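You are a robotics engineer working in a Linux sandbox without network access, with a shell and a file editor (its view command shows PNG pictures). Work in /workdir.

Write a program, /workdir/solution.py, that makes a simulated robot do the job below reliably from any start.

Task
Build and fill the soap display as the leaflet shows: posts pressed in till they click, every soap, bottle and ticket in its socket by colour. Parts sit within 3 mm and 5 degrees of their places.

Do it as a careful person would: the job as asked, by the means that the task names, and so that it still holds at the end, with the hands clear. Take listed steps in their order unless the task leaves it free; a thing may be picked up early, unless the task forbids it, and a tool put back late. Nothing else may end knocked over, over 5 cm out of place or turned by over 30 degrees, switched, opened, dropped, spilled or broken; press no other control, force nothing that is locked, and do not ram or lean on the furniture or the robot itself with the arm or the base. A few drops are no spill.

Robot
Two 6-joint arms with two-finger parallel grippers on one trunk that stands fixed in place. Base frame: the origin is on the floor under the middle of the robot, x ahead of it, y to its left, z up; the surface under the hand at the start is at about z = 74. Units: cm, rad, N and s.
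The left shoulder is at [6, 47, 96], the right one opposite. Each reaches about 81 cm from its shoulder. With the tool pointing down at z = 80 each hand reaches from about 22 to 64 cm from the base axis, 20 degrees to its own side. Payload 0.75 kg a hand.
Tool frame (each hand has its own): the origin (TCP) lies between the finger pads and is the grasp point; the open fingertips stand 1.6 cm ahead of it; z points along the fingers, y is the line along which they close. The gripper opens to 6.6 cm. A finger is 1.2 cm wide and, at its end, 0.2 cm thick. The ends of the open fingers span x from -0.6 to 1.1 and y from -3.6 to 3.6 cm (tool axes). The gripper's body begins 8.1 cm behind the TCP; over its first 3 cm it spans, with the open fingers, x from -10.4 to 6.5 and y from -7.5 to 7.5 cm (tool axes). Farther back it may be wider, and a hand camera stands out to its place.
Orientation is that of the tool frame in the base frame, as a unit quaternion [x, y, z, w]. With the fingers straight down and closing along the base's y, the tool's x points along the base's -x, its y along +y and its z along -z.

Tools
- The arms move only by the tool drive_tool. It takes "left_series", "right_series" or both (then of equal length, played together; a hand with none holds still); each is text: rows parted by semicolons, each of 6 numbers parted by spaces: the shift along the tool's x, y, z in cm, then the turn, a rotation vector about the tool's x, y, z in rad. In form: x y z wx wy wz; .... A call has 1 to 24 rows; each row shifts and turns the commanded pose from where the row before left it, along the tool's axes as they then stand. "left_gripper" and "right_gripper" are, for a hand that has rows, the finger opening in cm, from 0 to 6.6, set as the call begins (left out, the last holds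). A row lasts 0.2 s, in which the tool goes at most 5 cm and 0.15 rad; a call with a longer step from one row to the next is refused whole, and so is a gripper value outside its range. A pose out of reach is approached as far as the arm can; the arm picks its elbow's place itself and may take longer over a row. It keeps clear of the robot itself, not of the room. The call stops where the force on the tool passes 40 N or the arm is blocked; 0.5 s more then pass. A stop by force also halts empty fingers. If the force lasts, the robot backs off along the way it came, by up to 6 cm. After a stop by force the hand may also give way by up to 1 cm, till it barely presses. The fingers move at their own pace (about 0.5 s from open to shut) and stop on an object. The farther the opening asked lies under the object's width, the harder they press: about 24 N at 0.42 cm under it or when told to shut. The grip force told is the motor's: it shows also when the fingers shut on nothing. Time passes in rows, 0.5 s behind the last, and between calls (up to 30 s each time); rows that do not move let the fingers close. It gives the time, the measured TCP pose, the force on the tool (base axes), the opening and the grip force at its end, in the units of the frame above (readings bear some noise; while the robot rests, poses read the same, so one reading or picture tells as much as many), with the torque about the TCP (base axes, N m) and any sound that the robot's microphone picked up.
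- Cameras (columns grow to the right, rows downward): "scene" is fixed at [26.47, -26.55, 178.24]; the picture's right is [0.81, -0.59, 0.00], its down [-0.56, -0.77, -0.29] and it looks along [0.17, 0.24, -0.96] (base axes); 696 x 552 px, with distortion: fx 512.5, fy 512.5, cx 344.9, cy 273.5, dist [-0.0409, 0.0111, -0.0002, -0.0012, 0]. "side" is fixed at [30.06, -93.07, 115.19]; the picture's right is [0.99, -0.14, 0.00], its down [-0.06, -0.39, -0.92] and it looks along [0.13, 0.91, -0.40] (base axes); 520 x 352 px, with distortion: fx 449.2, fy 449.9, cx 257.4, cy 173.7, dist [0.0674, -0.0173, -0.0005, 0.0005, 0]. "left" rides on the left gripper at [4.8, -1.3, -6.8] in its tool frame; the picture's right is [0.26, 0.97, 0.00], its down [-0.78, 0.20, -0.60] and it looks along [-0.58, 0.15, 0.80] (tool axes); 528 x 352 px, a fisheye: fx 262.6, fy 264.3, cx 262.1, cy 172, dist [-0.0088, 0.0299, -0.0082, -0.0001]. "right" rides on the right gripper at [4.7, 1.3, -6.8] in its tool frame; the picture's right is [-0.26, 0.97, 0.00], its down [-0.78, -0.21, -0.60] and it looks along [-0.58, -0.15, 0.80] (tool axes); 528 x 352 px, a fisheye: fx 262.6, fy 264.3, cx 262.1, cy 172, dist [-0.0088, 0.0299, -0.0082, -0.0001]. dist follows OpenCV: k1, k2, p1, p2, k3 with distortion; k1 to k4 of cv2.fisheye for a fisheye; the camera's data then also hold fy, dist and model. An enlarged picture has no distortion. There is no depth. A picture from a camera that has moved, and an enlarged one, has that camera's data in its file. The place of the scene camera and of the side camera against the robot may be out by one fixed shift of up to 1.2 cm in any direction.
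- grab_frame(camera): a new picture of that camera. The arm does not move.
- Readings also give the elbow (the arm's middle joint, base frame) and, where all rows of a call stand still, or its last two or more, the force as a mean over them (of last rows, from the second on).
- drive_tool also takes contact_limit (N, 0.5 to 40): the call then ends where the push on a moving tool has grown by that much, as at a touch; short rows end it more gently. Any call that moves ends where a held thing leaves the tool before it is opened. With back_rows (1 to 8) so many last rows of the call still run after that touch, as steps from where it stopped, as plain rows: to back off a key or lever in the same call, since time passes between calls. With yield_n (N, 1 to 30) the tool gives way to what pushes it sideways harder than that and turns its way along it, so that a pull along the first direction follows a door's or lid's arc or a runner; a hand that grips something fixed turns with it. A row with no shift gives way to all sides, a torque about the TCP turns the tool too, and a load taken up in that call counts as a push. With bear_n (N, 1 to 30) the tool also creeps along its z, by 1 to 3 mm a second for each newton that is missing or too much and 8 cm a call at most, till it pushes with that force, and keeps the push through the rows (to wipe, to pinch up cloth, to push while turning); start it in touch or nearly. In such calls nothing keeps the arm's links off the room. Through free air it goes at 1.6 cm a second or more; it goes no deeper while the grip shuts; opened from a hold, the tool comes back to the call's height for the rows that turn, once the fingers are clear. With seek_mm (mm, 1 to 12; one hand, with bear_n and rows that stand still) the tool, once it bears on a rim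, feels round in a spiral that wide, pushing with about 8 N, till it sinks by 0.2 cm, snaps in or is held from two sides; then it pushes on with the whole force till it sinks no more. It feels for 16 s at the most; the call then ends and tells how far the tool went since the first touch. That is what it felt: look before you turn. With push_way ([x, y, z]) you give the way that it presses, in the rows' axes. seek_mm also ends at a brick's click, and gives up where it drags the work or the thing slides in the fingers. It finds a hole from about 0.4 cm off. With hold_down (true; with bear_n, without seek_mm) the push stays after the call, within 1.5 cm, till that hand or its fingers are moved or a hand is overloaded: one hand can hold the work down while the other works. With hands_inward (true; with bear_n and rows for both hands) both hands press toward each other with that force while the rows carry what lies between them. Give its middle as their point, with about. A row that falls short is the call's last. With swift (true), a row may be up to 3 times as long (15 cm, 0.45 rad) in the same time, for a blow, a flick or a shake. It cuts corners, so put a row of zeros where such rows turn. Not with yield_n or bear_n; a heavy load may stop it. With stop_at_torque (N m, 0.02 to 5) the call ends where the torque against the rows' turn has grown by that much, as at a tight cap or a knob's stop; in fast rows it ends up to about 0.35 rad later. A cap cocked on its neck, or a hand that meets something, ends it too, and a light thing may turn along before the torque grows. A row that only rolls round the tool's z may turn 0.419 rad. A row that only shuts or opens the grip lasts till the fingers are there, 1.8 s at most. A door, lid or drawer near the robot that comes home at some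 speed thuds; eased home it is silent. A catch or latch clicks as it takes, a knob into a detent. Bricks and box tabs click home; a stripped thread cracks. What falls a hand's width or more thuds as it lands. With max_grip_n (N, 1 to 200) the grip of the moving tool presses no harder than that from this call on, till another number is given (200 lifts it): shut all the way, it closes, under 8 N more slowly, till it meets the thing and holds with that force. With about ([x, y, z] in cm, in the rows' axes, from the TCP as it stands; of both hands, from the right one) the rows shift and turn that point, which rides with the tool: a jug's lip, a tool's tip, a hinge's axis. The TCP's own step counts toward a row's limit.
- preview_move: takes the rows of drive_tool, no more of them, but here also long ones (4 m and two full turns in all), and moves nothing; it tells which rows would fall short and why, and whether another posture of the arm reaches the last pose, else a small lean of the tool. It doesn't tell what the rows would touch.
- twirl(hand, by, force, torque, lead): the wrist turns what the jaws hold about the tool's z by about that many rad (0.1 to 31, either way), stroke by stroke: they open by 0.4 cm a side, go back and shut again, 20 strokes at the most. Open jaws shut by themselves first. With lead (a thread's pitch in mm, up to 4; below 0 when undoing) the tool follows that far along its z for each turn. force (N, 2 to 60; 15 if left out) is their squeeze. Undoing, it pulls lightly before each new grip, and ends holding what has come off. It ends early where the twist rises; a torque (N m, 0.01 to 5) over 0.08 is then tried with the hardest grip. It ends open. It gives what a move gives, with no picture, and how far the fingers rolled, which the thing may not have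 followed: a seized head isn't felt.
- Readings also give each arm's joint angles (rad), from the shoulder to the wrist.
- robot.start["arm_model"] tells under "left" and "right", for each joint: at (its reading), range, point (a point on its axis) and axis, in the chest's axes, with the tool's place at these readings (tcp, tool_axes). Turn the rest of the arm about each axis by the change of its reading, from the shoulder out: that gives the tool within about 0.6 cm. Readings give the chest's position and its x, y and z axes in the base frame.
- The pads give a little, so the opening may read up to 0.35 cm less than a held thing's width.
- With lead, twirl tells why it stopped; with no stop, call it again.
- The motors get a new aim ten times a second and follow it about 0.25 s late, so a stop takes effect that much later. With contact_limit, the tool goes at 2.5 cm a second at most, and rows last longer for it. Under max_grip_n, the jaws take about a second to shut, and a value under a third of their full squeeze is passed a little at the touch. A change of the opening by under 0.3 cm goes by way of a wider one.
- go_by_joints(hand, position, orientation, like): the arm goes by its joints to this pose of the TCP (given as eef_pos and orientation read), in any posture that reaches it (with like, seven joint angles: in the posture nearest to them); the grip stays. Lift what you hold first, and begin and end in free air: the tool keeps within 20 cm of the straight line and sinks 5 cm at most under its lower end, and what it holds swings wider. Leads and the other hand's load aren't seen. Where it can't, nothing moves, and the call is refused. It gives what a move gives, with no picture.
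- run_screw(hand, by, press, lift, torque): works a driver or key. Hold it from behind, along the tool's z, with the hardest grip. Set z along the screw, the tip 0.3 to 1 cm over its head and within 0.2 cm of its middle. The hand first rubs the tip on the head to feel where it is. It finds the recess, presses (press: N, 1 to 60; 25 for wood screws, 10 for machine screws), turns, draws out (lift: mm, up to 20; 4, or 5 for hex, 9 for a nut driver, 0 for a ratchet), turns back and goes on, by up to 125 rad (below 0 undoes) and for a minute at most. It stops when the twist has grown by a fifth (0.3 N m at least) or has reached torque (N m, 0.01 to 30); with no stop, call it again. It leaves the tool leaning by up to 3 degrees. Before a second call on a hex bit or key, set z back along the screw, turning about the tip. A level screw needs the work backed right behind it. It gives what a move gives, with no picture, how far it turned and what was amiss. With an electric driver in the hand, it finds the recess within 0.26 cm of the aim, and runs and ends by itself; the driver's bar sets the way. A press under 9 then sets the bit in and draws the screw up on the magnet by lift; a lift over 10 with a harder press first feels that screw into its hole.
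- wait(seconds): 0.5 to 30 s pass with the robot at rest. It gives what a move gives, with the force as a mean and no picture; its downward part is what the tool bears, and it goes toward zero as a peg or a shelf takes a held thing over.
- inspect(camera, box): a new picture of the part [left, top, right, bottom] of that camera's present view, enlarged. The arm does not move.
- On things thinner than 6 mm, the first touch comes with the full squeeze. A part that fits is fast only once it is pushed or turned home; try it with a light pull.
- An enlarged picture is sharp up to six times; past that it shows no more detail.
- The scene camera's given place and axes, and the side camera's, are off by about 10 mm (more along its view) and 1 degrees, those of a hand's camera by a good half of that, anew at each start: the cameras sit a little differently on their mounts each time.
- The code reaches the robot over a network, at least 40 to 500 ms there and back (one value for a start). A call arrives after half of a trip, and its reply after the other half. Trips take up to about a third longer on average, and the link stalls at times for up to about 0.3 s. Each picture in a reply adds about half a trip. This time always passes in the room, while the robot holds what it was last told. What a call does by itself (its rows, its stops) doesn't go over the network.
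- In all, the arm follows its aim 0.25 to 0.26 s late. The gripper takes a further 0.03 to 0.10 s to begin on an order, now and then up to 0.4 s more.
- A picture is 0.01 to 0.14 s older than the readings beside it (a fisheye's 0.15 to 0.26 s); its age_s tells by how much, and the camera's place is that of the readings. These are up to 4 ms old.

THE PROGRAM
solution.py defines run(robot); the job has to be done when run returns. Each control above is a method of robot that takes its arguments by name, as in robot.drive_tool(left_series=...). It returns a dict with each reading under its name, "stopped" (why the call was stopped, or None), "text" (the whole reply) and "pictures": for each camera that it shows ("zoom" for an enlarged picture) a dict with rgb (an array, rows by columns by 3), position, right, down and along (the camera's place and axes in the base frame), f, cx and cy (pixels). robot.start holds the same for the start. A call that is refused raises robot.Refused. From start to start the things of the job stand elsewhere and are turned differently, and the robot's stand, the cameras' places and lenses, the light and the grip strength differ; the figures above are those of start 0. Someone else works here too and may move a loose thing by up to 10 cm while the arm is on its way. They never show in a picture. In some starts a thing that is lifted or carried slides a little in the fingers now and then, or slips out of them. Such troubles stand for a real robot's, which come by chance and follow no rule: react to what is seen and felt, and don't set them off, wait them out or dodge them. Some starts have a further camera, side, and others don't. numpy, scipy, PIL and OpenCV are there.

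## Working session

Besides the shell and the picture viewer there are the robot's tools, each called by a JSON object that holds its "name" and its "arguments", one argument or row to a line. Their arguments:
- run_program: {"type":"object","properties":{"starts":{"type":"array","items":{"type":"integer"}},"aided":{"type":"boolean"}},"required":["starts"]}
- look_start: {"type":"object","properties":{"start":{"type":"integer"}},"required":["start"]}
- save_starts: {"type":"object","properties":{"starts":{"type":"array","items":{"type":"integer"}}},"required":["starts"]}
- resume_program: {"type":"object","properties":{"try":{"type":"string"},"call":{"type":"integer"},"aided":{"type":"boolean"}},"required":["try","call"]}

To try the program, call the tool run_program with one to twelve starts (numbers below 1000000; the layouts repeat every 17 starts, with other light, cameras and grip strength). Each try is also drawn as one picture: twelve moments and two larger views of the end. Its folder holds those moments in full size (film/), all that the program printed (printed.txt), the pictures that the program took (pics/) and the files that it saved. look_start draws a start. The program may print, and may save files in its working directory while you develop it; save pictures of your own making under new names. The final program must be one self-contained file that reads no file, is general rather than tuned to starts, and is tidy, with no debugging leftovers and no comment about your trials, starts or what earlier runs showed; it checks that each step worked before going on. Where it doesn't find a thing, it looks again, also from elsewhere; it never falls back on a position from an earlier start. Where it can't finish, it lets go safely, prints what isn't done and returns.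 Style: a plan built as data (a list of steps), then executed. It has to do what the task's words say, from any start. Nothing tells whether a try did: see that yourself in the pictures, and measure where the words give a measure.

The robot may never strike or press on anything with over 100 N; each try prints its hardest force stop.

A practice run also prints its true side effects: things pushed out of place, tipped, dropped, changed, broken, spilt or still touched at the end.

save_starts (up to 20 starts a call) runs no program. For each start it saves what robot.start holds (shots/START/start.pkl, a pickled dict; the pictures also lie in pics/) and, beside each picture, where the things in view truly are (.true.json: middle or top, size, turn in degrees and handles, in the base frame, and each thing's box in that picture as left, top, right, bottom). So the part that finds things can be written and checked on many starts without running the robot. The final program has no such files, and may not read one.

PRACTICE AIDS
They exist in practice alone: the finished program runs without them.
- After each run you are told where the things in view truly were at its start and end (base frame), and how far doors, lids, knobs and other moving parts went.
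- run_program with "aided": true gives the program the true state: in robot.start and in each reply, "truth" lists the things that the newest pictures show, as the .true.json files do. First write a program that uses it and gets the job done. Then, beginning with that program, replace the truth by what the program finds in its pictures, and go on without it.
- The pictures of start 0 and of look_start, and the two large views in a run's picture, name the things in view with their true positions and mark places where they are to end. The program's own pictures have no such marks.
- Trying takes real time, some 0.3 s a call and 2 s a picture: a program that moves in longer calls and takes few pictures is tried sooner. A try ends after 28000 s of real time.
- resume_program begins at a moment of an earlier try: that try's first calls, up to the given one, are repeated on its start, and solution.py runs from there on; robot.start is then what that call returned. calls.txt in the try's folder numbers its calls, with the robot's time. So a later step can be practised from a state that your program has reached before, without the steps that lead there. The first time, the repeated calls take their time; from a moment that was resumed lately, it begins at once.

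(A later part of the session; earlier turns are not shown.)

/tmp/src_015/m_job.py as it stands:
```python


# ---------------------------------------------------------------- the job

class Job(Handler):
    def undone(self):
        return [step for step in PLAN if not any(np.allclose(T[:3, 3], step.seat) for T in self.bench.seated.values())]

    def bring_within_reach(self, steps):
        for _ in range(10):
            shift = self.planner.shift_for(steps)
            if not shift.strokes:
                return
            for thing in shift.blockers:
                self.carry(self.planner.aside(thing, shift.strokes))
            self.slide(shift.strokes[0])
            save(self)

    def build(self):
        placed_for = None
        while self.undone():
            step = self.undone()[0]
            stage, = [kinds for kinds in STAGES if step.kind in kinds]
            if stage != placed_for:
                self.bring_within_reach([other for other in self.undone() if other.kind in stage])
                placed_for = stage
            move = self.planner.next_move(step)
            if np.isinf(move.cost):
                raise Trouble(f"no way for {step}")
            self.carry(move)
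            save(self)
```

```bash
cd /workdir && cat src/j_work.py src/k_watch.py
```

```text
# ---------------------------------------------------------------- moving about and looking

class Worker:
    def __init__(self, robot):
        self.robot = robot
        self.arms = [Arm(robot, "left"), Arm(robot, "right")]
        self.bench = Bench(robot)
        self.planner = Planner(self.arms, self.bench)

    def other(self, arm):
        return self.arms[arm is self.arms[0]]

    def router(self, arm, margin):
        return Router(arm, stacked(self.bench.obstacles(but=[arm.held]) + self.other(arm).boxes()), margin)

    def travel(self, arm, q, margin=2.5, opening=None):
        """Go to a posture: straight out into the open, round what is in the way, and straight in."""
        other, start = self.other(arm), self.router(arm, 2.5).gate(arm.q)
        if np.any(start != arm.q):
            arm.move(arm.chain.forward(start), rest=False)
        if opening and abs(min(opening, 6.6) - arm.opening) > 0.1:
            arm.grip(opening)
        for attempt, least in enumerate(margin * np.array([1, 0.6, 0.6, 0.3])):
            crowded = attempt == 2 or Router(arm, stacked(other.boxes()), 3.0).room(q[None]) < 3.0
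            if crowded and not other.held and q is not arm.PARKED:
                self.park(other)
            goal = self.router(arm, margin).gate(q)
            route = self.router(arm, least).route(arm.q, goal)
            if route:
                for stop in route:
                    arm.swing(stop)
                if np.any(goal != q):
                    arm.move(arm.chain.forward(q))
                return
            log("no route", arm, least, arm.q, q)
        raise NoWay(f"the {arm} finds no free way")

    def park(self, *arms):
        for arm in arms or sorted(self.arms, key=lambda one: -one.tool()[2, 3]):
            if not arm.parked():
                self.travel(arm, arm.PARKED)

    def lookouts(self, arm, count):
        """Postures from which the hand's camera sees the parts, chosen to tell most about the arm's errors."""
        random, tries = np.random.default_rng(0), 1500
        marks = [thing.middle() for kind in ("base", "base", "shelf", "post", "rack") for thing in self.bench.all(kind)]
        turn = about_z(random.uniform(0, 7, tries))
        R = turn @ about_y(math.pi - random.uniform(0, 1.3, tries)) @ about_z(random.uniform(0, 7, tries)) @ arm.mount[:3, :3]
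        eyes = np.array(marks)[random.integers(len(marks), size=tries)] - random.uniform(24, 34, (tries, 1)) * R[..., 2]
        T = (pose(eyes, R) @ inv(arm.mount))
        q = arm.chain.postures(T[(R[:, 2, 2] < -0.55) & (T[:, 2, 3] > TABLE + 15) & (T[:, 0, 3] > 27)]).reshape(-1, 6)
        q = q[(arm.chain.strain(q) < 2.5) & (q[:, 0] < 1.3)]
        q = q[Router(arm, stacked(self.bench.obstacles()), 6.0).room(q) > 6.0]
        seen = arm.camera(q, np.zeros(18))
        J = np.stack([gap(seen, arm.camera(q, 0.01 * step)) / SIGHTING / 0.01 for step in np.diag(ARM_ERRORS)], -1)
        known, told, chosen = np.eye(18), J.transpose(0, 2, 1) @ J, []
        for _ in range(count):
            chosen.append(np.argmax(np.linalg.slogdet(known + told)[1]))
            known = known + told[chosen[-1]]
        return sorted(q[chosen], key=lambda posture: posture[3])

    def calibrate(self):
        """Picture the parts from many postures; adjust parts and cameras together; fit each arm's errors."""
        bench, shots = self.bench, {}
        marks = [thing for thing in bench.things if thing.kind in ("base", "shelf", "support", "header", "soap", "post")]

        def register(view, covariance):
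            prior = view.T
            search(view, covariance, contours([view], marks, bench.things))
            return Fit([view], marks, {view: covariance}, bench.things, {view: prior}).support(view)

        def fit_arms():
            for arm_ in self.arms:
                own = [(q_, view.T) for view, (by, q_) in shots.items() if by is arm_ and view in good]
                if len(own) < 4:
                    raise Trouble(f"the camera of the {arm_} does not make out the parts")
                arm_.calibrate(*map(np.array, zip(*own)))

        for arm in self.arms:
            for q in self.lookouts(arm, 9):
                self.travel(arm, q, 5.0)
                arm.grip(6.6)
                view = arm.view()
                shots[view] = arm, arm.q
            self.park(arm)
            arm.lens.grey = np.median([view.grey for view, (by, _) in shots.items() if by is arm], axis=0)
        for shift, turn in ((1.5, 0.05), (0.4, 0.015)):
            good = []
            for view, (arm, q) in shots.items():
                view.T = arm.chain.forward(q) @ arm.mount
                share, count = register(view, spread(shift, turn))
                if share > 0.5 and count > 80:
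                    good.append(view)
            fit_arms()
        before = bench.top.T
        free = {view: spread(1, 0.03) for view in [*good, bench.top]}
        free.update({thing: on_its_level(thing, 0.2, 0.03) for thing in marks})
        fit = Fit([*good, bench.top], marks, free, bench.things, reaches=(5, 3))
        log("bundle", [round(float(fit.support(v)[0]), 2) for v in good], gap(before, bench.top.T))
        fit_arms()
        log("cal", np.round([norm(gap(arm.chain.forward(q) @ arm.mount, view.T)[:3]) for view, (arm, q) in shots.items()], 2))
        bench.scene.whole.T = bench.top.T @ inv(before) @ bench.scene.whole.T


# ---------------------------------------------------------------- watching the work

Sighting = namedtuple("Sighting", "T seat share")  # where a part and its seat are; how much of its contour was found

CAUTION = 0.008  # how much a close look trusts what is expected over a better fit farther off


def sits(sighting, step, slack=1.0):
    """Whether a part was seen in its seat; only the header is not centred by its sockets."""
    off = gap(np.eye(4), inv(sighting.seat) @ sighting.T)
    along = 0.14 if step.kind == "header" else 0.4
    return bool(np.all(np.abs(off[:5]) < slack * np.array([along, 0.4, 0.33, 0.1, 0.1])))


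class Watcher(Worker):
    def look(self, arm, marks, screens, keep_off, liking):
        """Bring a hand's camera to a free place from which it sees some points; `liking` rates its lines of sight."""
        random, tries, target = self.planner.random, 8000, marks.mean(0)
        R = (about_z(random.uniform(0, 7, tries)) @ about_y(math.pi - random.uniform(0.2, 1.55, tries))
             @ about_z(random.uniform(0, 7, tries)))
        T = pose(target - random.uniform(22, 58, (tries, 1)) * R[..., 2], R) @ inv(arm.mount)
        q = arm.chain.postures(T[T[:, 2, 3] > TABLE + 12]).reshape(-1, 6)
        q = np.vstack([arm.q, q[arm.chain.strain(q) < 2.5][:2000]])
        q = q[Router(arm, stacked(self.bench.obstacles() + keep_off), 5.0).room(q) > 5.0][:500]
        tools, way = arm.chain.forward(q), np.linalg.norm((q - arm.q) * Router.SWEEP, axis=1)
        cameras, from_hand = tools @ arm.mount, (marks - tools[:, None, :3, 3]) @ tools[:, :3, :3]
        eyes, sights = cameras[:, :3, 3], unit(target - cameras[:, :3, 3])
        hidden = (blocked(np.repeat(eyes, len(marks), 0), np.tile(marks, (len(q), 1)), screens)
                  | blocked(arm.mount[:3, 3], from_hand.reshape(-1, 3), finger_boxes(6.6))).reshape(-1, len(marks)).mean(1)
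        merit = (liking(sights) - 2 * hidden - np.linalg.norm(target - eyes, axis=1) / 70 - way / 1000 - 0.2 * (way > 0)
                 - 9 * (np.sum(sights * cameras[:, :3, 2], 1) < 0.98))
        for best in np.argsort(-merit)[:3]:
            with contextlib.suppress(NoWay):
                if way[best] > 0:
                    self.travel(arm, q[best], 4.0)
                    log("  look", arm, len(q), "hidden", hidden[best], "dist", norm(target - eyes[best]), sights[best].round(1))
                break
        if arm.opening < 6.3:
            arm.grip(6.6)

    def watch(self, arm, thing, T, postures, afresh=False):
        """Bring an arm's camera to see a part's lower end at T, across the view of the other hand in its first posture."""
        other, random = self.other(arm), self.planner.random
        foot = np.clip(random.normal(0, 1.5, (30, 3)), -1, 1) * thing.shape.blocks[0][1] * (1, 1, 0)
        marks, tool = apply(T, foot) + random.uniform(1.3, 3.5, (30, 1)) * EZ, other.chain.forward(postures[0])
        its_sight, own_sight = (unit(marks.mean(0) - camera[:3, 3]) for camera in (tool @ other.mount, arm.tool() @ arm.mount))

        def liking(sights):
            stale = afresh * (sights @ own_sight > 0.9)
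            return 0.3 * np.abs(sights @ tool[:3, 1]) - (sights @ its_sight) ** 2 - (sights[:, 2] + 0.55) ** 2 - stale

        self.look(arm, marks, self.bench.standing(but=[thing]) + other.boxes(postures[0]),
                  [b for q in (other.q, *postures) for b in other.boxes(q)] + thing.boxes(T), liking)

    def views_of(self, thing, near=None):
        """Pictures of a thing by the hand that is near it, by hands that look at it, and from above if the arms allow."""
        scene, views = self.bench.scene, []
        points = np.vstack([thing.corners(), thing.T[:3, 3] + CORNERS * (5, 5, 2)])
        for arm in sorted(self.arms, key=lambda one: one is not near):
            camera = arm.tool() @ arm.mount
            if arm is near or unit(thing.T[:3, 3] - camera[:3, 3]) @ camera[:3, 2] > 0.9:
                views.append(arm.view(None if arm is near else points))
                views[-1].hidden_by += self.other(arm).boxes()
        screens = [b for arm in self.arms for b in arm.boxes()]
        if np.mean(blocked(scene.whole.T[:3, 3], thing.corners(), screens)) < 0.5:
            for view in filter(None, [scene.close_up(points)]):
                view.hidden_by = screens
                views.append(view)
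        return views

    def examine(self, thing, afresh=False):
        """Pictures of a resting thing by both hands, each from where it sees best."""
        for arm in self.arms:
            self.watch(arm, thing, thing.T, [self.other(arm).q], afresh)
        return self.views_of(thing)

    def likeliest(self, views, thing, guesses):
        """Move a thing to the first of some guesses (pose, covariance) unless a later one fits clearly better."""
        merits, poses = [], []
        for thing.T, covariance in guesses:
            merits.append(self.bench.locate(views, thing, covariance, CAUTION) - 0.06 * bool(merits))
            poses.append(thing.T)
            if len(merits) > 2 and max(merits) > 0.75:
                break
        thing.T = poses[np.argmax(merits)]
        return guesses[np.argmax(merits)]

    def measure(self, views, thing, guesses, step):
        """Locate a part, and the seat that a step has for it, as seen from the first view's camera."""
        bench, eye = self.bench, views[0]
        display = [part for part in bench.display() if part is not thing]
        owners = [part for part in bench.seated if part.kind == step.into]
        free = {view: spread(0.15, 0.003) for view in views}
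        free.update({part: spread([0.07, 0.07, 0.02], 0.04 / part.shape.blocks[0][1].max(), part.T) for part in display})
        free[bench.base] = on_its_level(bench.base, 0.3, 0.02)
        priors, carriers = {body: body.T for body in free}, {thing: eye, **dict.fromkeys(display[1:], bench.base)}
        search(bench.base, free[bench.base], contours(views, display, bench.things))
        bench.follow_base()
        for view in views:
            search(view, free[view], contours([view], display, bench.things), CAUTION)
        moved = eye.T @ inv(priors[eye])
        guess, free[thing] = self.likeliest(views, thing, [(moved @ T, covariance) for T, covariance in guesses])
        priors[thing] = inv(moved) @ guess
        fit = Fit(views, [thing, *display], free, bench.things, priors, carriers)
        snap(fit, views, "m")
        log("  measure", [np.round(fit.support(thing, v), 2) for v in views], "ties", [fit.support(v)[1] - fit.support(thing, v)[1] for v in views],
            gap(priors[bench.base], bench.base.T)[[0, 1, 5]], "sd", np.sqrt(np.diag(fit.doubt(thing)))[:3].round(2))
        seat = bench.base.T @ pose(step.seat)
        if owners:
            rims = [np.r_[bench.seated[part][:2, 3] if len(owners) > 1 else step.seat[:2], step.seat[2] + step.depth] for part in owners]
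            nominal = apply(bench.base.T, rims)
            seen = np.array([apply(part.T @ inv(bench.seated[part]), rim) for part, rim in zip(owners, rims)])
            turn = wrap(heading(seen[-1] - seen[0]) - heading(nominal[-1] - nominal[0]))
            log("  owners", (seen - nominal).round(2).tolist(), [np.round(fit.support(p), 2) for p in owners])
            seat = nudged(seat, np.r_[(seen - nominal).mean(0), 0, 0, turn])
        back = priors[eye] @ inv(eye.T)
        sighting = Sighting(back @ thing.T, back @ seat, fit.support(thing)[0])
        bench.follow_base()
        for view in views:
            view.T = priors[view]
        return sighting

    def check_seated(self, views, thing, step):
        """Whether pictures show a part in its seat."""
        sighting = self.measure(views, thing, [(thing.T, spread(0.15, 0.02, thing.T)), (thing.T, spread(0.7, 0.1, thing.T))], step)
        log("  verify", thing, gap(np.eye(4), inv(sighting.seat) @ sighting.T).round(2), sighting.share)
        return sighting.share > 0.55 and sits(sighting, step, 1.5)

    def sight(self, arm, thing):
        """Place a resting thing more exactly, by a picture of the hand's camera."""
        before = thing.T
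        share = self.bench.locate([arm.view()], thing, on_its_level(thing, 0.4, 0.08))
        log("  sight", thing, share, gap(before, thing.T)[[0, 1, 5]])
        if share < 0.4:
            thing.T = before
            raise Trouble(f"the {thing} is no longer where it was")

    def take_stock(self, suspects=()):
        """With the arms out of the way, check where everything is, and find again what has moved."""
        bench = self.bench
        self.park()
        top = bench.scene.overview()
        bench.find_display(top)
        for thing in bench.loose():
            before = thing.T
            share = 0 if thing in suspects else bench.locate([top], thing, on_its_level(thing, 0.3, 0.05))
            if share < 0.55:
                log("  stock: lost", thing, share)
                thing.T = before
                bench.lose(thing)
        for thing, step in bench.done():
            if thing.kind == "post" or any(other.into == thing.kind == "support" for _, other in bench.done()):
                continue  # locked in, or borne out by the shelf
            share = bench.locate([top], thing, spread(0.1, 0.01, thing.T), CAUTION)
            bench.follow_base()
            log("  stock: seated", thing, share)
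            if (share < 0.82 or thing in suspects) and not any(
                    self.check_seated(self.examine(thing, afresh), thing, step) for afresh in (False, True)):
                bench.lose(thing)
        for thing in list(bench.missing):
            if not any(self.find(thing, view) for view in itertools.chain([top], self.other_overviews(thing))):
                print(f"The {thing} is nowhere to be seen.")

    def other_overviews(self, thing):
        """The table as the hands see it: first round a thing's last known place, then on either side."""
        for place in (thing.middle(), (42, 25), (42, -25)):
            for arm in self.arms:
                other, marks = self.other(arm), (*place[:2], TABLE + 3) + CORNERS * (6, 6, 0)
                self.park(other)
                self.look(arm, marks, self.bench.standing(), other.boxes(), lambda sights: -2 * sights[:, 2])
                yield Overview([arm.view()])

    def find(self, thing, top):
        """Seek a missing part in an overview, and settle how it lies by closer looks."""
        bench, last = self.bench, thing.T
        for guesses in bench.guesses(top, thing):
            thing.T = guesses[0]
            bench.things.append(thing)
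            try:
                views, fits = self.examine(thing), []
                for thing.T in guesses:
                    for tilt in (0.01, 0.15):
                        share = bench.locate(views, thing, spread([0.5, 0.5, 3 * tilt], [tilt, tilt, 0.1], pose(thing.middle()), thing.T[:3, 3]))
                        fits.append((share - 0.4 * tilt - 0.01 * norm(gap(last, thing.T)[3:]), thing.T))
            finally:
                bench.things.remove(thing)
            merit, thing.T = max(fits, key=lambda fit: fit[0])
            log("  find", thing, np.round([f[0] for f in fits], 2), thing.middle().round(1), thing.T[:3, 2].round(2))
            if merit > 0.55 and all(norm(thing.middle() - other.middle()) > 1 for other in bench.all(thing.kind)):
                bench.missing.remove(thing)
                bench.things.append(thing)
                return True
        thing.T = last
        return False
```

```bash
cd /workdir && cat src/l_handle.py src/m_job.py
```

```text
# ---------------------------------------------------------------- taking, seating and sliding

# how a part may have moved in the fingers: by how much it sank, and the spread of its shift and of its turn
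SLIPS = ((0, 0.15, 0.03), (0.7, 0.8, 0.12), (1.6, 0.8, 0.3), (3.2, 0.8, 0.12))


def pinched(in_hand, hold):
    """A part's pose in the hand, centred between the fingers and flat against them as in a hold."""
    slip = gap(np.eye(4), pose(-PAD) @ in_hand @ hold @ pose(PAD)) * (1, 0, 1, 0, 1, 0)
    return nudged(pose(PAD), slip) @ pose(-PAD) @ inv(hold)


class Handler(Watcher):
    def reach_for(self, arm, thing, hold, q, width):
        """Bring the fingers round a thing and shut them."""
        self.travel(arm, arm.chain.nearest(stand_off(thing.T @ hold), q), opening=width + SPREAD_TO_TAKE)
        self.sight(arm, thing)
        flat = np.ptp(thing.corners()[:, 2]) < 0.8  # then the fingertips have to touch down beside it
        T = shifted(thing.T @ hold, -0.15 * flat * EZ)
        try:
            arm.glide(line(arm.tool(), stand_off(T, 0), 1.0) + [stand_off(T, 0)] + line(stand_off(T, 0), T, 0.6))
            arm.settle(T, 0.25)
            if norm(gap(arm.tool(), T)[:3]) > 0.45:
                raise Trouble(f"the fingers do not get round the {thing}")
            arm.grip(0)
            log("  shut", gap(arm.tool(), T)[:3].round(2), arm.opening, width)
            if not max(width - 0.55, 0.1) < arm.opening < width + 0.3:
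                raise Trouble(f"the fingers did not close on the {thing} as they should")
        except Trouble:
            self.let_go(arm, thing)
            raise

    def let_go(self, arm, thing):
        """Open the fingers as far as the neighbours allow, and back off."""
        T, obstacles, width = arm.tool(), stacked(self.bench.standing(but=[thing, self.bench.base])), arm.opening + 0.2
        for spread_ in (1.5, 1.1, 0.8, SPREAD_TO_LEAVE):
            local, halves = stacked(finger_boxes(width + spread_))
            if clearance(T @ local, halves, obstacles) > 0.25:
                break
        arm.held = None
        arm.grip(width + spread_)
        arm.glide(line(T, stand_off(T, 0), 0.6) + line(stand_off(T, 0), stand_off(T), 1.0), rest=False)

    def gauge(self, move):
        """Find how the part lies in the hand, and where it is to go."""
        arm, thing = move.arm, move.thing
        views, was = self.views_of(thing, arm), arm.in_hand
        taken, thing.T = (arm.tool() @ pinched(T, move.put.hold) for T in (arm.as_taken, arm.in_hand))
        pad, half = arm.tool() @ pose(PAD), thing.shape.blocks[0][1]
        slips = [(taken, *SLIPS[0][1:])] + [(shifted(thing.T, -drop * EZ), shift, turn) for drop, shift, turn in SLIPS
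                                            if drop < max(thing.corners()[:, 2].max() - pad[2, 3], 1)]
        if half.max() > 9:
            slips += [(shifted(thing.T, far * thing.T[:3, half.argmax()]), 0.8, 0.06) for far in (2, -2, 4.5, -4.5)]
        guesses = [(T, spread([shift, 0.05, shift], [0.015, turn, 0.015], pad, T[:3, 3])) for T, shift, turn in slips]
        if move.step:
            sighting = self.measure(views, thing, guesses, move.step)
        else:
            share = self.bench.locate(views, thing, self.likeliest(views, thing, guesses)[1])
            sighting = Sighting(thing.T, move.goal, share)
        if sighting.share > 0.3:
            arm.in_hand = inv(arm.tool()) @ sighting.T
        thing.T = arm.tool() @ arm.in_hand
        log("  gauge", sighting.share, "pad", apply(inv(arm.in_hand), PAD).round(2), "turn", gap(was, arm.in_hand)[3:].round(2),
            "off", gap(np.eye(4), inv(sighting.seat) @ thing.T).round(2), arm.opening)
        return sighting

    def hover(self, arm, T, bias):
        """Lower the part to a pose till the readings put it well in line; give the bias that its commands need."""
        for again in range(5):
            arm.glide([nudged(shifted(T, height * EZ), bias) @ inv(arm.in_hand) for height in (0.7, 0.7, 0.35, 0)], rest=False)
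            off = gap(T, arm.held.T)
            log("   hover", off.round(2), arm.force.round(0))
            if norm(off[:2]) + abs(off[5]) * arm.held.shape.blocks[0][1][0] < 0.1 + 0.02 * again:
                break
            bias = np.clip(bias - 0.7 * off, -0.4, 0.4)
        return bias

    def sink(self, arm, seat, rim, bias):
        """Lower the part by short steps till it rests, pushing harder once it is below the rim; give its height."""
        push, off, trace, kind = 0, gap(seat, arm.held.T), [], arm.held.kind
        for _ in range(int(off[2] / 0.2) + 12):
            aim, before = np.r_[0.5 * off[:2], off[2] - 0.45, 0, 0, 0], off[2]
            if kind == "header":  # nothing guides it along its length
                aim[:3] -= seat[:3, 0] * (seat[:3, 0] @ off[:3])
            arm.glide([nudged(seat, aim + bias) @ inv(arm.in_hand)], rest=False, push=push)
            off = gap(seat, arm.held.T)
            trace.append("%.2f %.2f %.2f %.0f|" % (*off[:3], arm.force[2]))
            inside = off[2] < rim - 0.25
            limit = 16 if inside and rim > 1 and kind == "post" else 0 if off[2] < 0.25 else 8 if inside else 4
            push += 4 * (before - off[2] < 0.12)
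            if push > limit or off[2] < -1.2 or "snap" in arm.sounds:
                break
        log("   sink", *trace, arm.sounds)
        arm.glide([arm.tool()], rest=False)
        return off[2]

    def place(self, move):
        """Carry the held part over its goal and lower it, trying round about till it is felt and seen to be home."""
        arm, thing, step = move.arm, move.thing, move.step
        depth, bias, misses = step.depth if step else HOLDER_DEPTHS.get(thing.kind, 0), np.zeros(6), 0
        arm.move(shifted(arm.tool(), LIFT * EZ), 1.0, rest=False)
        self.travel(arm, arm.chain.nearest(shifted(move.goal, (depth + 2.4) * EZ) @ inv(arm.in_hand), move.put.q))
        for attempt in range(20 if depth else 4):
            if step and attempt % 4 == 0:
                self.bring_observer(move, afresh=attempt > 0)
            seat = self.gauge(move).seat
            local, halves = stacked(hand_boxes(arm.opening))
            if step and clearance(seat @ inv(arm.in_hand) @ local, halves, stacked(self.bench.obstacles(but=[thing]))) < -0.4:
                raise Trouble(f"the {thing} has shifted too far in the fingers")
            astray = 0.08 * math.sqrt(misses) * (attempt % 4 > 0 and misses > 1)
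            aim = shifted(seat, astray * about_z(2.4 * attempt)[:, 0])
            bias = self.hover(arm, shifted(aim, (depth + 0.3) * EZ), bias) if depth else bias
            height = self.sink(arm, aim, depth + 0.07 * min(misses, 3), bias)
            if "snap" in arm.sounds or height < 0.6 and not step:
                return
            misses += 1
            if height < 0.4 and thing.kind != "post":
                sighting, misses = self.gauge(move), 0
                if sighting.share > 0.3 and sits(sighting, step):
                    return
            arm.move(shifted(arm.tool(), max(depth + 1.4 - height, 1.0) * EZ), 1.0, rest=False)
        raise Trouble(f"the {thing} does not go home")

    def put_back(self, move):
        """Return the held part to where it was taken; failing that, lower it till it rests where it is."""
        arm = move.arm
        try:
            self.place(move)
        except Trouble:
            if arm.held:
                self.sink(arm, move.thing.resting(move.thing.T[:3, :3], move.thing.middle()), 0, np.zeros(6))

    def bring_observer(self, move, *postures, afresh=False):
        arm, T = move.arm, move.goal @ move.put.hold
        at_work = [arm.chain.nearest(tool, move.put.q) for tool in (shifted(T, 2.5 * EZ), T, stand_off(T), shifted(T, 7 * EZ))]
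        self.watch(self.other(arm), move.thing, move.goal, at_work + list(postures), afresh)

    def carry(self, move):
        arm, thing, step = move.arm, move.thing, move.step
        log("=== carry", thing, step and step.seat, arm, move.cost, "pad", apply(move.put.hold, PAD).round(1), "dir", move.put.hold[:3, 2].round(1))
        if step:
            self.bring_observer(move, move.take.q)
        self.reach_for(arm, thing, move.take.hold, move.take.q, move.width)
        back = move._replace(goal=thing.T @ move.take.hold @ inv(move.put.hold), put=move.take._replace(hold=move.put.hold), step=None)
        arm.held = thing
        arm.in_hand = arm.as_taken = pinched(inv(arm.tool()) @ back.goal, move.put.hold)
        try:
            self.place(move)
        except Trouble as trouble:
            log("  while placing:", trouble)
            if "snap" not in arm.sounds:
                if arm.held:
                    self.put_back(back)
                raise
        finally:
            if arm.held:
                self.let_go(arm, thing)
        if step:
            self.bench.seated[thing] = pose(step.seat)
            self.bench.follow_base()
            if not self.check_seated(self.views_of(thing, arm), thing, step):
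                raise Trouble(f"the {thing} does not seem to sit right")
        else:
            thing.T = thing.resting(squared_up(thing.T[:3, :3]), thing.middle(), thing.corners(move.goal)[:, 2].min())
            self.sight(arm, thing)

    def slide(self, stroke):
        """Grip a wall of the base and draw it along a path, leading by as much as the soft arm falls behind."""
        arm, base, grip = stroke.arm, self.bench.base, stroke.grip
        log("=== slide", arm, apply(grip.T, PAD).round(1), gap(stroke.path[0], stroke.path[-1])[[0, 1, 5]])
        self.park(self.other(arm))
        self.reach_for(arm, base, grip.T, stroke.q, grip.width)
        hold, lead = inv(base.T) @ arm.tool(), np.zeros(3)
        tools = base.T @ inv(stroke.path[0]) @ stroke.path @ hold
        marks = [*range(0, len(tools) - 1, 3), len(tools) - 1, len(tools) - 1]
        try:
            for a, b in zip(marks, marks[1:]):
                arm.glide([shifted(T, lead) for T in line(tools[a], tools[b], 0.9)], rest=False)
                behind = gap(arm.tool() @ pose(PAD), tools[b] @ pose(PAD))
                log("   behind", behind.round(2), arm.force.round(0), arm.opening)
                lead += 0.7 * behind[:3]
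                if norm(lead) > 5 or arm.opening < grip.width - 0.8:
                    break
            arm.glide([arm.tool()])
        finally:
            R = about_z(heading((arm.tool() @ inv(hold))[:3, 0]))
            base.T = pose(np.r_[(apply(arm.tool(), PAD) - R @ apply(hold, PAD))[:2], base.T[2, 3]], R)
            self.bench.follow_base()
            self.let_go(arm, base)
        views, felt = [arm.view(), self.bench.scene.close_up(base.corners())], base.T
        views[1].hidden_by = arm.boxes()
        self.bench.locate_display(views[1:], 1.0, 0.12)
        share = self.bench.locate_display(views, 0.2, 0.025)
        log("  slid: to plan", gap(stroke.path[-1], base.T)[[0, 1, 5]], "to felt", gap(felt, base.T)[[0, 1, 5]], share)
        if share < 0.45:
            raise Trouble("the base is not where the hand left it")


# ---------------------------------------------------------------- the job

MOST_SETBACKS, MOST_ACTIONS, MOST_STROKES = 6, 40, 12  # for each step


class Job(Handler):
    def __init__(self, robot):
        super().__init__(robot)
        self.setbacks, self.actions, self.strokes = Counter(), Counter(), Counter()
        self.arranged_for = None

    def prepare(self):
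        for last in (False, False, True):
            try:
                self.park()
                self.bench.survey()
                return self.calibrate()
            except Trouble as trouble:
                if last:
                    raise
                print(f"Looking again, as {trouble}.")

    def undone(self):
        done = [step for _, step in self.bench.done()]
        return [step for step in PLAN if step not in done]

    def agenda(self):
        """The steps left, without those that lack their part or their socket or have failed too often."""
        undone, agenda = self.undone(), []
        for step in undone:
            spare = len(self.planner.parts_for(step)) - sum(other[:2] == step[:2] for other in agenda)
            if spare > 0 and self.setbacks[step] < MOST_SETBACKS and self.actions[step] < MOST_ACTIONS and \
                    all(other in agenda for other in undone if other.kind == step.into):
                agenda.append(step)
        kinds = [step.kind for step in PLAN]
        return sorted(agenda, key=lambda step: (kinds.index(step.kind), self.setbacks[step] // 2))

    def next_actions(self, agenda):
        """What to do next toward the first step: its next transfer, or whatever leads up to the base's next stroke."""
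        step = agenda[0]
        stage, = [kinds for kinds in STAGES if step.kind in kinds]
        move = self.planner.next_move(step)
        if (stage != self.arranged_for or np.isinf(move.cost)) and self.strokes[step] < MOST_STROKES:
            actions = self.planner.arrangement([other for other in agenda if other.kind in stage])
            strokes = [i for i, action in enumerate(actions) if isinstance(action, Stroke)]
            self.strokes[step] += bool(strokes)
            self.arranged_for = None if strokes else stage
            if actions:
                return actions[:strokes[0] + 1] if strokes else actions
        if np.isinf(move.cost):
            raise Trouble(f"there is no way to bring the {move.thing} to its seat")
        return [move]

    def advance(self, agenda):
        """Work toward the first step of the agenda; after any trouble, take stock."""
        step, action = agenda[0], None
        try:
            for action in self.next_actions(agenda):
                self.actions[step] += 1
                for arm in self.arms:
                    arm.sounds = ""
                (self.slide if isinstance(action, Stroke) else self.carry)(action)
                if any("thud" in arm.sounds for arm in self.arms):
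                    raise Trouble("something was heard to fall")
        except Trouble as trouble:
            print(f"Taking stock, as {trouble}.")
            self.setbacks[step] += 1
            suspects = [action.thing] if isinstance(action, Transfer) else []
            if suspects:
                self.planner.shun(action.thing.kind, action.put.hold)
            elif action:
                self.planner.shun("base", action.grip.T)
            save(self, "trouble%d" % REC.n)
            self.recover(suspects)
        save(self)

    def recover(self, suspects=()):
        for last in (False, False, True):
            try:
                return self.take_stock(suspects)
            except Trouble as trouble:
                if last:
                    raise
                print(f"Backing off, as {trouble}.")
                self.raise_hands()

    def raise_hands(self):
        for arm in self.arms:
            with contextlib.suppress(Trouble):
                if arm.tool()[2, 3] < TABLE + 30 and not arm.parked():
                    arm.move(shifted(stand_off(arm.tool()), 2 * EZ))

    def build(self):
        """Carry out the plan, then check the whole display and mend what is amiss."""
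        if self.bench.missing:
            self.recover()
        for _ in range(4):
            if not self.agenda():
                break
            while self.agenda():
                self.advance(self.agenda())
            self.recover(self.bench.all("header"))

    def withdraw(self):
        for _ in range(3):
            with contextlib.suppress(Trouble):
                return self.park()
            self.raise_hands()
```

```bash
cd /workdir && cat src/h_bench.py src/g_plan.py
```

```text
# ---------------------------------------------------------------- what is known of the bench

COLOURS = ["pink", "yellow", "green", "blue", "purple"]  # the leaflet's order, from the left
IN_HOLDER, HOLDER_DEPTHS = TABLE + 0.4, {"header": 1.6, "ticket": 1.0}

# what to look for, large things first: kind, paint, and how it is laid out
INVENTORY = ([("leaflet", "white", rot(-0.53 * EX), TABLE + 1), ("base", "wood", UPRIGHT, TABLE),
              ("shelf", "wood", UPRIGHT, TABLE), ("header", "teal", UPRIGHT, IN_HOLDER)]
             + [("support", "wood", ON_SIDE, TABLE)] * 2
             + [("soap", colour, UPRIGHT, TABLE) for colour in COLOURS]
             + [("bottle", colour, UPRIGHT, TABLE) for colour in ("orange", "orange", "white", "white")]
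             + [("post", "white", ON_FACE, TABLE)] * 2 + [("rack", "dark", UPRIGHT, TABLE)]
             + [("ticket", colour, UPRIGHT, IN_HOLDER) for colour in COLOURS])

# the ways in which a part can come to rest
RESTS = {"soap": [UPRIGHT, ON_FACE, ON_SIDE], "bottle": [UPRIGHT, ON_FACE], "ticket": [UPRIGHT, ON_FACE],
         "support": [ON_SIDE, ON_FACE], "post": [ON_FACE, ON_SIDE], "shelf": [UPRIGHT, ON_FACE, UPTURNED],
         "header": [UPRIGHT, ON_FACE]}


def on_its_level(thing, shift, turn):
    """The covariance of a thing that may lie somewhat shifted and turned, but neither higher nor tilted."""
    turn = 0.002 if thing.shape.drums and abs(thing.T[2, 2]) > 0.9 else turn
    return spread([shift, shift, 0.02], [0.002, 0.002, turn], pose(thing.middle()), thing.T[:3, 3])


def end_for_end(thing, T):
    corners = thing.corners(T)
    return turned(T, math.pi * EZ, (corners.max(0) + corners.min(0)) / 2)


class SceneCamera:
    def __init__(self, robot):
        self.robot = robot
        self.whole = View(robot.start["pictures"]["scene"])

    def picture(self, frame=None):
        if frame is None:
            view = View(self.robot.grab_frame(camera="scene")["pictures"]["scene"], self.whole.grey)
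        else:
            view = View(self.robot.inspect(camera="scene", box=frame)["pictures"]["zoom"], self.whole.grey)
        view.T = self.whole.T
        return view

    def close_up(self, points):
        """An enlarged picture round some points, or None where they are out of view."""
        if self.whole.shows(self.whole.project(points)).mean() < 0.5:
            return None
        return self.picture(self.whole.frame_round(points, self.whole.size))

    def overview(self):
        """The whole view, sharpened where the arms can reach."""
        tiles = [(x, y, TABLE) + CORNERS * (12, 16, 0) for x in (34, 58) for y in (-32, 0, 32)]
        return Overview([view for view in [self.picture(), *map(self.close_up, tiles)] if view])


class Bench:
    def __init__(self, robot):
        self.scene = SceneCamera(robot)
        self.things, self.missing, self.clutter, self.seated = [], [], [], {}

    def all(self, kind):
        return [thing for thing in self.things if thing.kind == kind]

    def lookalikes(self, thing):
        return [other for other in self.things
                if other is not thing and (other.kind == "leaflet" or set(other.paints) & set(thing.paints))]

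    def survey(self):
        """Find everything, and the scene camera's true height and tilt."""
        top = self.scene.overview()
        self.things, self.missing = [], []
        for kind, paint, R, level in INVENTORY:
            thing = Thing(kind, paint)
            where = top.seen & ~top.covered(self.lookalikes(thing))
            if kind == "ticket":
                where &= top.covered(self.all("rack"), 2.5)
            found = top.match(thing, [(R, level)], where & ((top.x < 82) | (kind == "leaflet")))
            if found and found[0][0] > 0.15:
                thing.T = found[0][1]
                self.things.append(thing)
            elif kind in ("leaflet", "base", "header", "rack"):
                raise Trouble(f"the {thing} is not to be seen")
            else:
                thing.T = self.base.T
                self.missing.append(thing)
            if kind == "base":
                self.base = thing
                self.level_camera(top)
        header, = self.all("header")
        free = {thing: on_its_level(thing, 0.5, 0.08) for thing in self.things}
        free.update({top: spread([0.01, 0.01, 1], [0.02, 0.02, 1e-4]), self.things[0]: spread(1.5, 0.1)})
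        Fit([top], self.things, free, self.things, reaches=(9, 5, 3))
        self.things.append(Thing("stand", "dark", shifted(header.T, (TABLE - IN_HOLDER) * EZ)))
        straight_down = pose(self.scene.whole.T[:3, 3], np.c_[-EY, -EX, -EZ])
        self.scene.whole.T, self.scene.whole.grey = top.T @ inv(straight_down) @ self.scene.whole.T, top.grey
        self.top = top
        corners = np.vstack([thing.corners() for thing in self.things[1:]])
        self.near_edge, self.left_edge = corners[:, 0].min(), corners[:, 1].max()
        self.clutter = top.clutter(top.seen & ~top.covered(self.things, 1.5) & (top.x > self.near_edge)
                                   & (top.x < 78) & (top.y < self.left_edge))
        for thing in self.all("support"):
            if thing.T[1, 2] > 0:  # its ends look alike; the one on the right counts as its top
                thing.T = end_for_end(thing, thing.T)
        for thing in self.all("post"):
            self.tell_ends(thing, self.scene.close_up(thing.corners()), on_its_level(thing, 0.4, 0.04))

    def locate(self, views, thing, covariance, caution=0.002):
        """Adjust a thing to some pictures; give the share of its contour that they bear out."""
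        priors = {body: body.T for body in (thing, *views)}
        free = {view: spread(0.08, 0.002) for view in views if len(views) > 1}
        search(thing, covariance, contours(views, [thing], self.things), caution)
        fit = Fit(views, [thing], {thing: covariance, **free}, self.things, priors)
        if not isinstance(views[0], Overview): snap(fit, views, "s")
        for view in views:
            view.T = priors[view]
        return fit.support(thing)[0]

    def locate_display(self, views, shift, turn):
        search(self.base, on_its_level(self.base, shift, turn), contours(views, self.display(), self.things))
        self.follow_base()
        share = self.locate(views, self.base, on_its_level(self.base, 0.2, 0.02))
        self.follow_base()
        return share

    def find_display(self, top):
        """Find the base in an overview, also if it has been moved far."""
        was = self.base.T
        fits = [(self.locate_display([top], 1.0, 0.1), self.base.T)]
        if fits[0][0] < 0.7:
            starts = [T for _, T in top.match(self.base, [(UPRIGHT, TABLE)], top.seen & (top.x < 82), 2)]
            starts += [end_for_end(self.base, T) for T in starts] + [shifted(was, 3 * about_z(a)[:, 0]) for a in range(6)]
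            for self.base.T in starts:
                self.follow_base()
                fits.append((self.locate_display([top], 1.5, 0.15), self.base.T))
        self.base.T = max(fits, key=lambda fit: fit[0])[1]
        self.follow_base()

    def guesses(self, top, thing):
        """For each place where an overview may show a missing part, the poses in which it could lie there."""
        tops = [part.corners()[:, 2].max() for kind in ("base", "shelf", "rack") for part in self.all(kind)]
        levels, taken = {TABLE, *np.round(tops, 1)}, [step for _, step in self.done()]
        where = top.seen & ~top.covered(self.lookalikes(thing)) & (np.hypot(top.x - 40, top.y / 1.5) < 42)
        found = top.match(thing, list(itertools.product(RESTS[thing.kind], levels)), where, 40)
        dropped = [thing.resting(squared_up(thing.T[:3, :3]), thing.middle(), level) for level in (IN_HOLDER, *levels)]
        seats = [self.base.T @ pose(step.seat) for step in PLAN if step[:2] == (thing.kind, thing.paint) and step not in taken]
        leaning = [nudged(T, np.r_[0.7 * EZ, 0.45 * about_z(a)[:, 0]]) for T in seats for a in np.arange(8) * math.pi / 4]
        local, halves = stacked(thing.boxes(np.eye(4)))

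        def borne(candidates, sunk):
            return [T for T in candidates if -sunk < clearance(T @ local, halves, stacked(self.obstacles())) < 0.5]

        poses = (borne([T for score, T in found if score > 0.2], 0.7) + borne([thing.T], 1.8) + borne(dropped[1:], 0.7)
                 + borne(dropped[:1] * (thing.kind in HOLDER_DEPTHS), 1.8) + seats + leaning * bool(halves.max() < 5))
        poses += [end_for_end(thing, T) for T in poses if thing.kind == "post"]
        for _ in range(4):
            if poses:
                places = top.project([apply(T, thing.shape.blocks[0][0]) for T in poses])
                here = np.linalg.norm(places - places[0], axis=1) < 4 * top.SCALE
                yield list(itertools.compress(poses, here))
                poses = list(itertools.compress(poses, ~here))

    def lose(self, thing):
        self.things.remove(thing)
        self.seated.pop(thing, None)
        self.missing.append(thing)

    def done(self):
        """The seated parts, each with its step."""
        return [(thing, step) for step in PLAN for thing, T in self.seated.items() if np.allclose(T[:3, 3], step.seat)]

    def tell_ends(self, thing, view, covariance):
        """Fit a thing as it was found and turned end for end, and keep the better fit."""
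        fits = []
        for thing.T in (thing.T, end_for_end(thing, thing.T)):
            fits.append((self.locate([view], thing, covariance), thing.T))
        thing.T = max(fits, key=lambda fit: fit[0])[1]
        log("ends", thing, [round(float(f[0]), 2) for f in fits], thing.T[:3, 2])

    def level_camera(self, top):
        """Take the camera's height from the size in which it shows the base."""
        self.tell_ends(self.base, top, spread([0.6, 0.6, 2], [0.01, 0.01, 0.05]))
        rise = (TABLE + 2.2 - self.base.T[2, 3]) * EZ
        top.T, self.base.T = shifted(top.T, rise), pose(self.base.T[:3, 3] + rise, about_z(heading(self.base.T[:3, 0])))

    def display(self):
        return [self.base, *self.seated]

    def loose(self):
        return [thing for thing in self.things if thing.kind in HOLDS and thing not in self.display()]

    def standing(self, but=()):
        return self.clutter + [b for thing in self.things if thing not in but for b in thing.boxes()]

    def obstacles(self, but=()):
        return [box((15, 120), (-150, 70), (TABLE - 20, TABLE - 0.15)), BEAM_BOX] + self.standing(but)

    def overhang(self, thing, poses):
        """How far a thing at these poses would stand out of the part of the table on which the kit was laid."""
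        corners = poses[..., :3, :3] @ thing.corners(np.eye(4)).T + poses[..., :3, 3:]
        return np.maximum(self.near_edge - corners[..., 0, :].min(-1), corners[..., 1, :].max(-1) - self.left_edge)

    @contextlib.contextmanager
    def imagined(self):
        """Whatever is changed within is put back afterwards."""
        poses, seated = [thing.T for thing in self.things], dict(self.seated)
        try:
            yield
        finally:
            self.seated = seated
            for thing, T in zip(self.things, poses):
                thing.T = T

    def follow_base(self):
        for thing, T in self.seated.items():
            thing.T = self.base.T @ T


# ---------------------------------------------------------------- choosing grips and paths

PAD = np.array([0.35, 0, 1.1])  # where the fingers touch, in the tool's frame
Grip = namedtuple("Grip", "T width cost")  # the tool's pose in the part's frame
Stance = namedtuple("Stance", "cost hold q")  # hold: the grip's T, turned by one of the part's symmetries

# for each kind: the axis along which the fingers close, the width there, the places to touch (x, y and z values, the
# best first), how far the hand may lean (degrees), and a cost
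HOLDS = {
    "base": [(EY, 3.92, (COLUMNS[::2], [-6.24], [-0.3]), 50, 0), (EX, 1.22, ([-13.9, 13.9], [SOAP_ROW], [-0.3]), 20, 0)],
    "support": [(EY, 5.2, ([-0.45, 0.45], [0], [3.0, 3.8, 4.6]), 130, 0), (EY, 3.2, ([-0.45, 0.45], [0], [6.4]), 110, 3),
                (EZ, 5.5, ([-0.45, 0.45], [-2.5, 2.5], [2.75]), 180, 3), (EX, 1.2, ([0], [-1, 0, 1], [3.8]), 130, 0)],
    "shelf": [(EY, 5.2, ([0], [0], [0.9, 1.2]), 80, 0), (EY, 5.2, ([-2.5, 2.5], [0], [0.9, 1.2]), 80, 2)],
    "post": [(EX, 1.6, ([0], [-0.3, 0.3], [10.5, 12, 14]), 130, 0), (EY, 1.4, ([-0.3, 0.3], [0], [10.5, 12, 14]), 130, 0)],
    "header": [(EY, 0.6, ([0], [0], [4.8, 5.7]), 90, 0), (EY, 0.6, ([-2.5, 2.5], [0], [4.8, 5.7]), 90, 2)],
    "bottle": [(EX, 3.2, ([0], [0], [3.6, 4.4, 5.2]), 110, 0)],
    "soap": [(EX, 4.0, ([0], [-0.45, 0, 0.45], [4.4, 5.0, 5.5]), 110, 0), (EY, 2.6, ([0], [0], [4.4, 5.2]), 110, 0)],
    "ticket": [(EX, 3.3, ([0], [0], [2.2, 2.6]), 110, 0), (EY, 0.5, ([0], [0], [2.2, 2.6]), 110, 0),
               (EX, 3.3, ([0], [-0.55, 0.55], [2.3]), 130, 4)],
}
LIFT, SLIP = 4.0, 2.0  # a part is raised by the one, and may slide down in the fingers by the other
SPREAD_TO_TAKE, SPREAD_TO_LEAVE = 1.5, 0.6


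def grips_for(kind):
    grips, own = [], stacked(Thing(kind, None, np.eye(4)).boxes())
    for axis, width, places, lean, cost in HOLDS[kind]:
        for *point, sign, angle in itertools.product(*places, (1, -1), np.radians(np.arange(-lean, lean + 1, 10))):
            y, z = sign * axis, rot(axis * angle) @ (EX if axis[2] else -EZ)
            R = np.c_[np.cross(y, z), y, z]
            grips.append(Grip(pose(point - R @ PAD, R), width, cost + 2 * (point[2] - places[2][0]) / own[1][0, 2]))
    grips = Grip(*map(np.array, zip(*grips)))
    palm, halves = stacked(PALM_BOXES + [CAMERA_BOX])
    return pick_row(grips, clearance(grips.T[:, None] @ palm, halves, own) > 0.4)


def pick_row(table, index):
    return type(table)(*(column[index] for column in table))


GRIPS = {kind: grips_for(kind) for kind in HOLDS}


def symmetries(kind):
    return pose(R=about_z(np.arange(0, 6.2, {"bottle": math.pi / 9, "base": 2 * math.pi}.get(kind, math.pi))))


def backed_off(T, by):
    return T @ pose(-by * EZ)


def stand_off(T, by=4.5):
    """A tool pose on the way to or from a grip: the last stretch is vertical, the one before runs along the fingers."""
    return shifted(backed_off(T, by), 1.2 * EZ)


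def effort(chain, T):
    """The strain of working at tool poses, with room to lift and to back off, and the better posture for each."""
    q = chain.postures(T)
    cost = chain.strain(q)
    for other in (shifted(T, LIFT * EZ), stand_off(T)):
        beside = chain.postures(other)
        cost = cost + 0.3 * chain.strain(beside) + np.where(np.abs(beside - q).max(-1) < 0.9, 0, np.inf)
    better = cost.argmin(-1)[..., None]
    return np.take_along_axis(cost, better, -1)[..., 0], np.take_along_axis(q, better[..., None], -2)[..., 0, :]


def crowding(T, openings, obstacles):
    """The cost of the hand's nearness to obstacles at tool poses and on its ways in and out."""
    cost = np.zeros(len(T))
    for opening in np.unique(openings):
        fingers, palm = finger_boxes(min(opening, 6.6)), PALM_BOXES + [CAMERA_BOX]
        for (local, halves), least, ample in ((stacked(palm), 0.3, 2.0), (stacked(fingers), 0.1, 0.7)):
            room = np.where((openings == opening) & np.isfinite(cost), ample, 0)
            for at in (T, stand_off(T), shifted(T, LIFT * EZ), stand_off(T, 1.5)):
                open_ = room > least
                if open_.any():
                    room[open_] = np.minimum(room[open_], clearance(at[open_, None] @ local, halves, obstacles, ample))
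            cost += np.where(openings == opening, np.where(room > least, 2 * excess(room, ample, least), np.inf), 0)
    return cost


def stances(arm, kind, T, grips, spread_, obstacles):
    """For each grip, the best way in which an arm can hold a part that lies at T."""
    holds = symmetries(kind)[:, None] @ grips.T
    cost, q = effort(arm.chain, T @ holds)
    ok = np.isfinite(cost) & ((T @ holds)[..., 2, 2] < 0.2)
    cost[~ok] = np.inf
    cost[ok] += crowding(T @ holds[ok], np.broadcast_to(grips.width + spread_, ok.shape)[ok], obstacles)
    ok = np.isfinite(cost)
    if ok.any():
        room = clearance(arm.chain.frames(q[ok])[1][:, None] @ FOREARM_BOX[0], FOREARM_BOX[1], obstacles)
        body = np.minimum(arm.body_room(q[ok]), arm.body_room(arm.chain.postures(stand_off(T @ holds[ok]))).min(-1))
        cost[ok] += np.where((room > 1.0) & (body > 0.6), excess(room, 3.0, 1.5), np.inf)
    best, each = cost.argmin(0), np.arange(cost.shape[1])
    return Stance(cost[best, each], holds[best, each], q[best, each])


class Router:
    """Finds joint-space ways for an arm, and what it holds, round obstacles."""

    SWEEP = np.array([70, 70, 50, 25, 25, 14])  # cm that the arm's parts move for a rad of each joint

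    def __init__(self, arm, obstacles, margin):
        self.arm, self.chain, self.obstacles, self.margin = arm, arm.chain, obstacles, margin
        load = [b for slip in (0, SLIP) if arm.held for b in arm.held.boxes(shifted(arm.in_hand, -slip * arm.tool()[2, :3]))]
        self.local, halves = stacked(finger_hulls(arm.opening) + PALM_BOXES + [CAMERA_BOX] + load)
        self.halves = np.vstack([UPPER_ARM_BOX[1], FOREARM_BOX[1], halves])

    def rooms(self, q):
        """For each posture, the room round each part of the arm and its load, and that to the robot's body."""
        upper, fore, tool = (frame[:, None] for frame in self.chain.frames(q))
        poses, cap = np.concatenate([upper @ UPPER_ARM_BOX[0], fore @ FOREARM_BOX[0], tool @ self.local], 1), self.margin + 0.1
        return np.c_[clearance(poses[:, :, None], self.halves[:, None], self.obstacles, cap), self.arm.body_room(q, cap)]

    def room(self, q):
        return self.rooms(q).min(1)

    def gate(self, q):
        """The nearest posture in the open to which a straight way leads from q: upward, back along the fingers or between."""
        T, best = self.chain.forward(q), (-np.inf, q)
        for way in unit([EZ, EZ - T[:3, 2], 0.1 * EZ - T[:3, 2]]):
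            ray = [q]
            for far in range(1, 14):
                ray.append(self.chain.nearest(shifted(T, far * way), ray[-1]))
            ray = np.array(ray)
            rooms = self.rooms(ray)
            safe = np.all(rooms > np.minimum(rooms[0] - 0.2, 1.2), axis=1) & (self.chain.room(ray) > min(0.08, self.chain.room(q)))
            safe &= np.abs(np.diff(ray, axis=0, prepend=ray[:1])).max(1) < 0.2
            for far in range(1 + np.cumprod(safe[1:]).sum()):
                best = max(best, (rooms[far].min() + rooms[far].mean() - 0.04 * far, ray[far]), key=lambda pair: pair[0])
        return best[1]

    def clear(self, a, b):
        q = np.linspace(a, b, 3 + int(norm((b - a) * self.SWEEP) / 1.5))
        tcp = self.chain.forward(q)[:, :3, 3]
        if np.linalg.norm(tcp - np.linspace(tcp[0], tcp[-1], len(q)), axis=1).max() > 16 or \
                tcp[:, 2].min() < min(tcp[0, 2], tcp[-1, 2]) - 3.5:
            return False
        needed = self.margin
        for end, rooms in self.ends:
            needed = np.minimum(needed, rooms - 0.3 + 0.1 * np.linalg.norm((q - end) * self.SWEEP, axis=1, keepdims=True))
        return all(np.all(self.rooms(q[first::3]) >= needed[first::3]) for first in range(3))

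    def stops(self, start, goal, count, random):
        """Postures to pass through: above and behind both ends, and between them."""
        ends = np.array([start, goal])[random.integers(2, size=count)]
        T = self.chain.forward(ends)
        T = shifted(T, random.uniform(0, 20, (count, 1)) * EZ - random.uniform(0, 12, (count, 1)) * T[:, :3, 2]
                    + random.uniform(0, 0.25, (count, 1)) * (self.chain.root[:3, 3] - T[:, :3, 3]) * [1, 1, 0])
        near = np.array([self.chain.nearest(*pair) for pair in zip(T, ends)])
        between = near + random.uniform(0, 1, (count, 1)) * (near[::-1] - near) + random.normal(size=(count, 6)) * 8 / self.SWEEP
        q = np.vstack([near, between])
        q = q[(self.chain.room(q) > 0.08) & (np.abs(q[:, 4]) > 0.15)]
        return q[self.room(q) > self.margin] if len(q) else q

    def route(self, start, goal):
        """The postures of a short way: the shortest path through random stops, its legs checked only when used."""
        self.ends = list(zip((start, goal), self.rooms(np.array([start, goal]))))
        if self.clear(start, goal):
            return [goal]
        for count in (30, 120):
            nodes = np.vstack([start, goal, self.stops(start, goal, count, np.random.default_rng(count))])
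            lengths = np.linalg.norm((nodes[:, None] - nodes) * self.SWEEP, axis=2) + 20
            checked = set()
            for _ in range(12 * count):
                distance, before = dijkstra(lengths, indices=0, return_predecessors=True)
                if np.isinf(distance[1]):
                    break
                path = [1]
                while path[0]:
                    path.insert(0, before[path[0]])
                for leg in zip(path, path[1:]):
                    if leg not in checked and not self.clear(*nodes[list(leg)]):
                        lengths[leg] = lengths[leg[::-1]] = np.inf
                        break
                    checked.add(leg)
                else:
                    return list(nodes[path[1:]])
        return None
```

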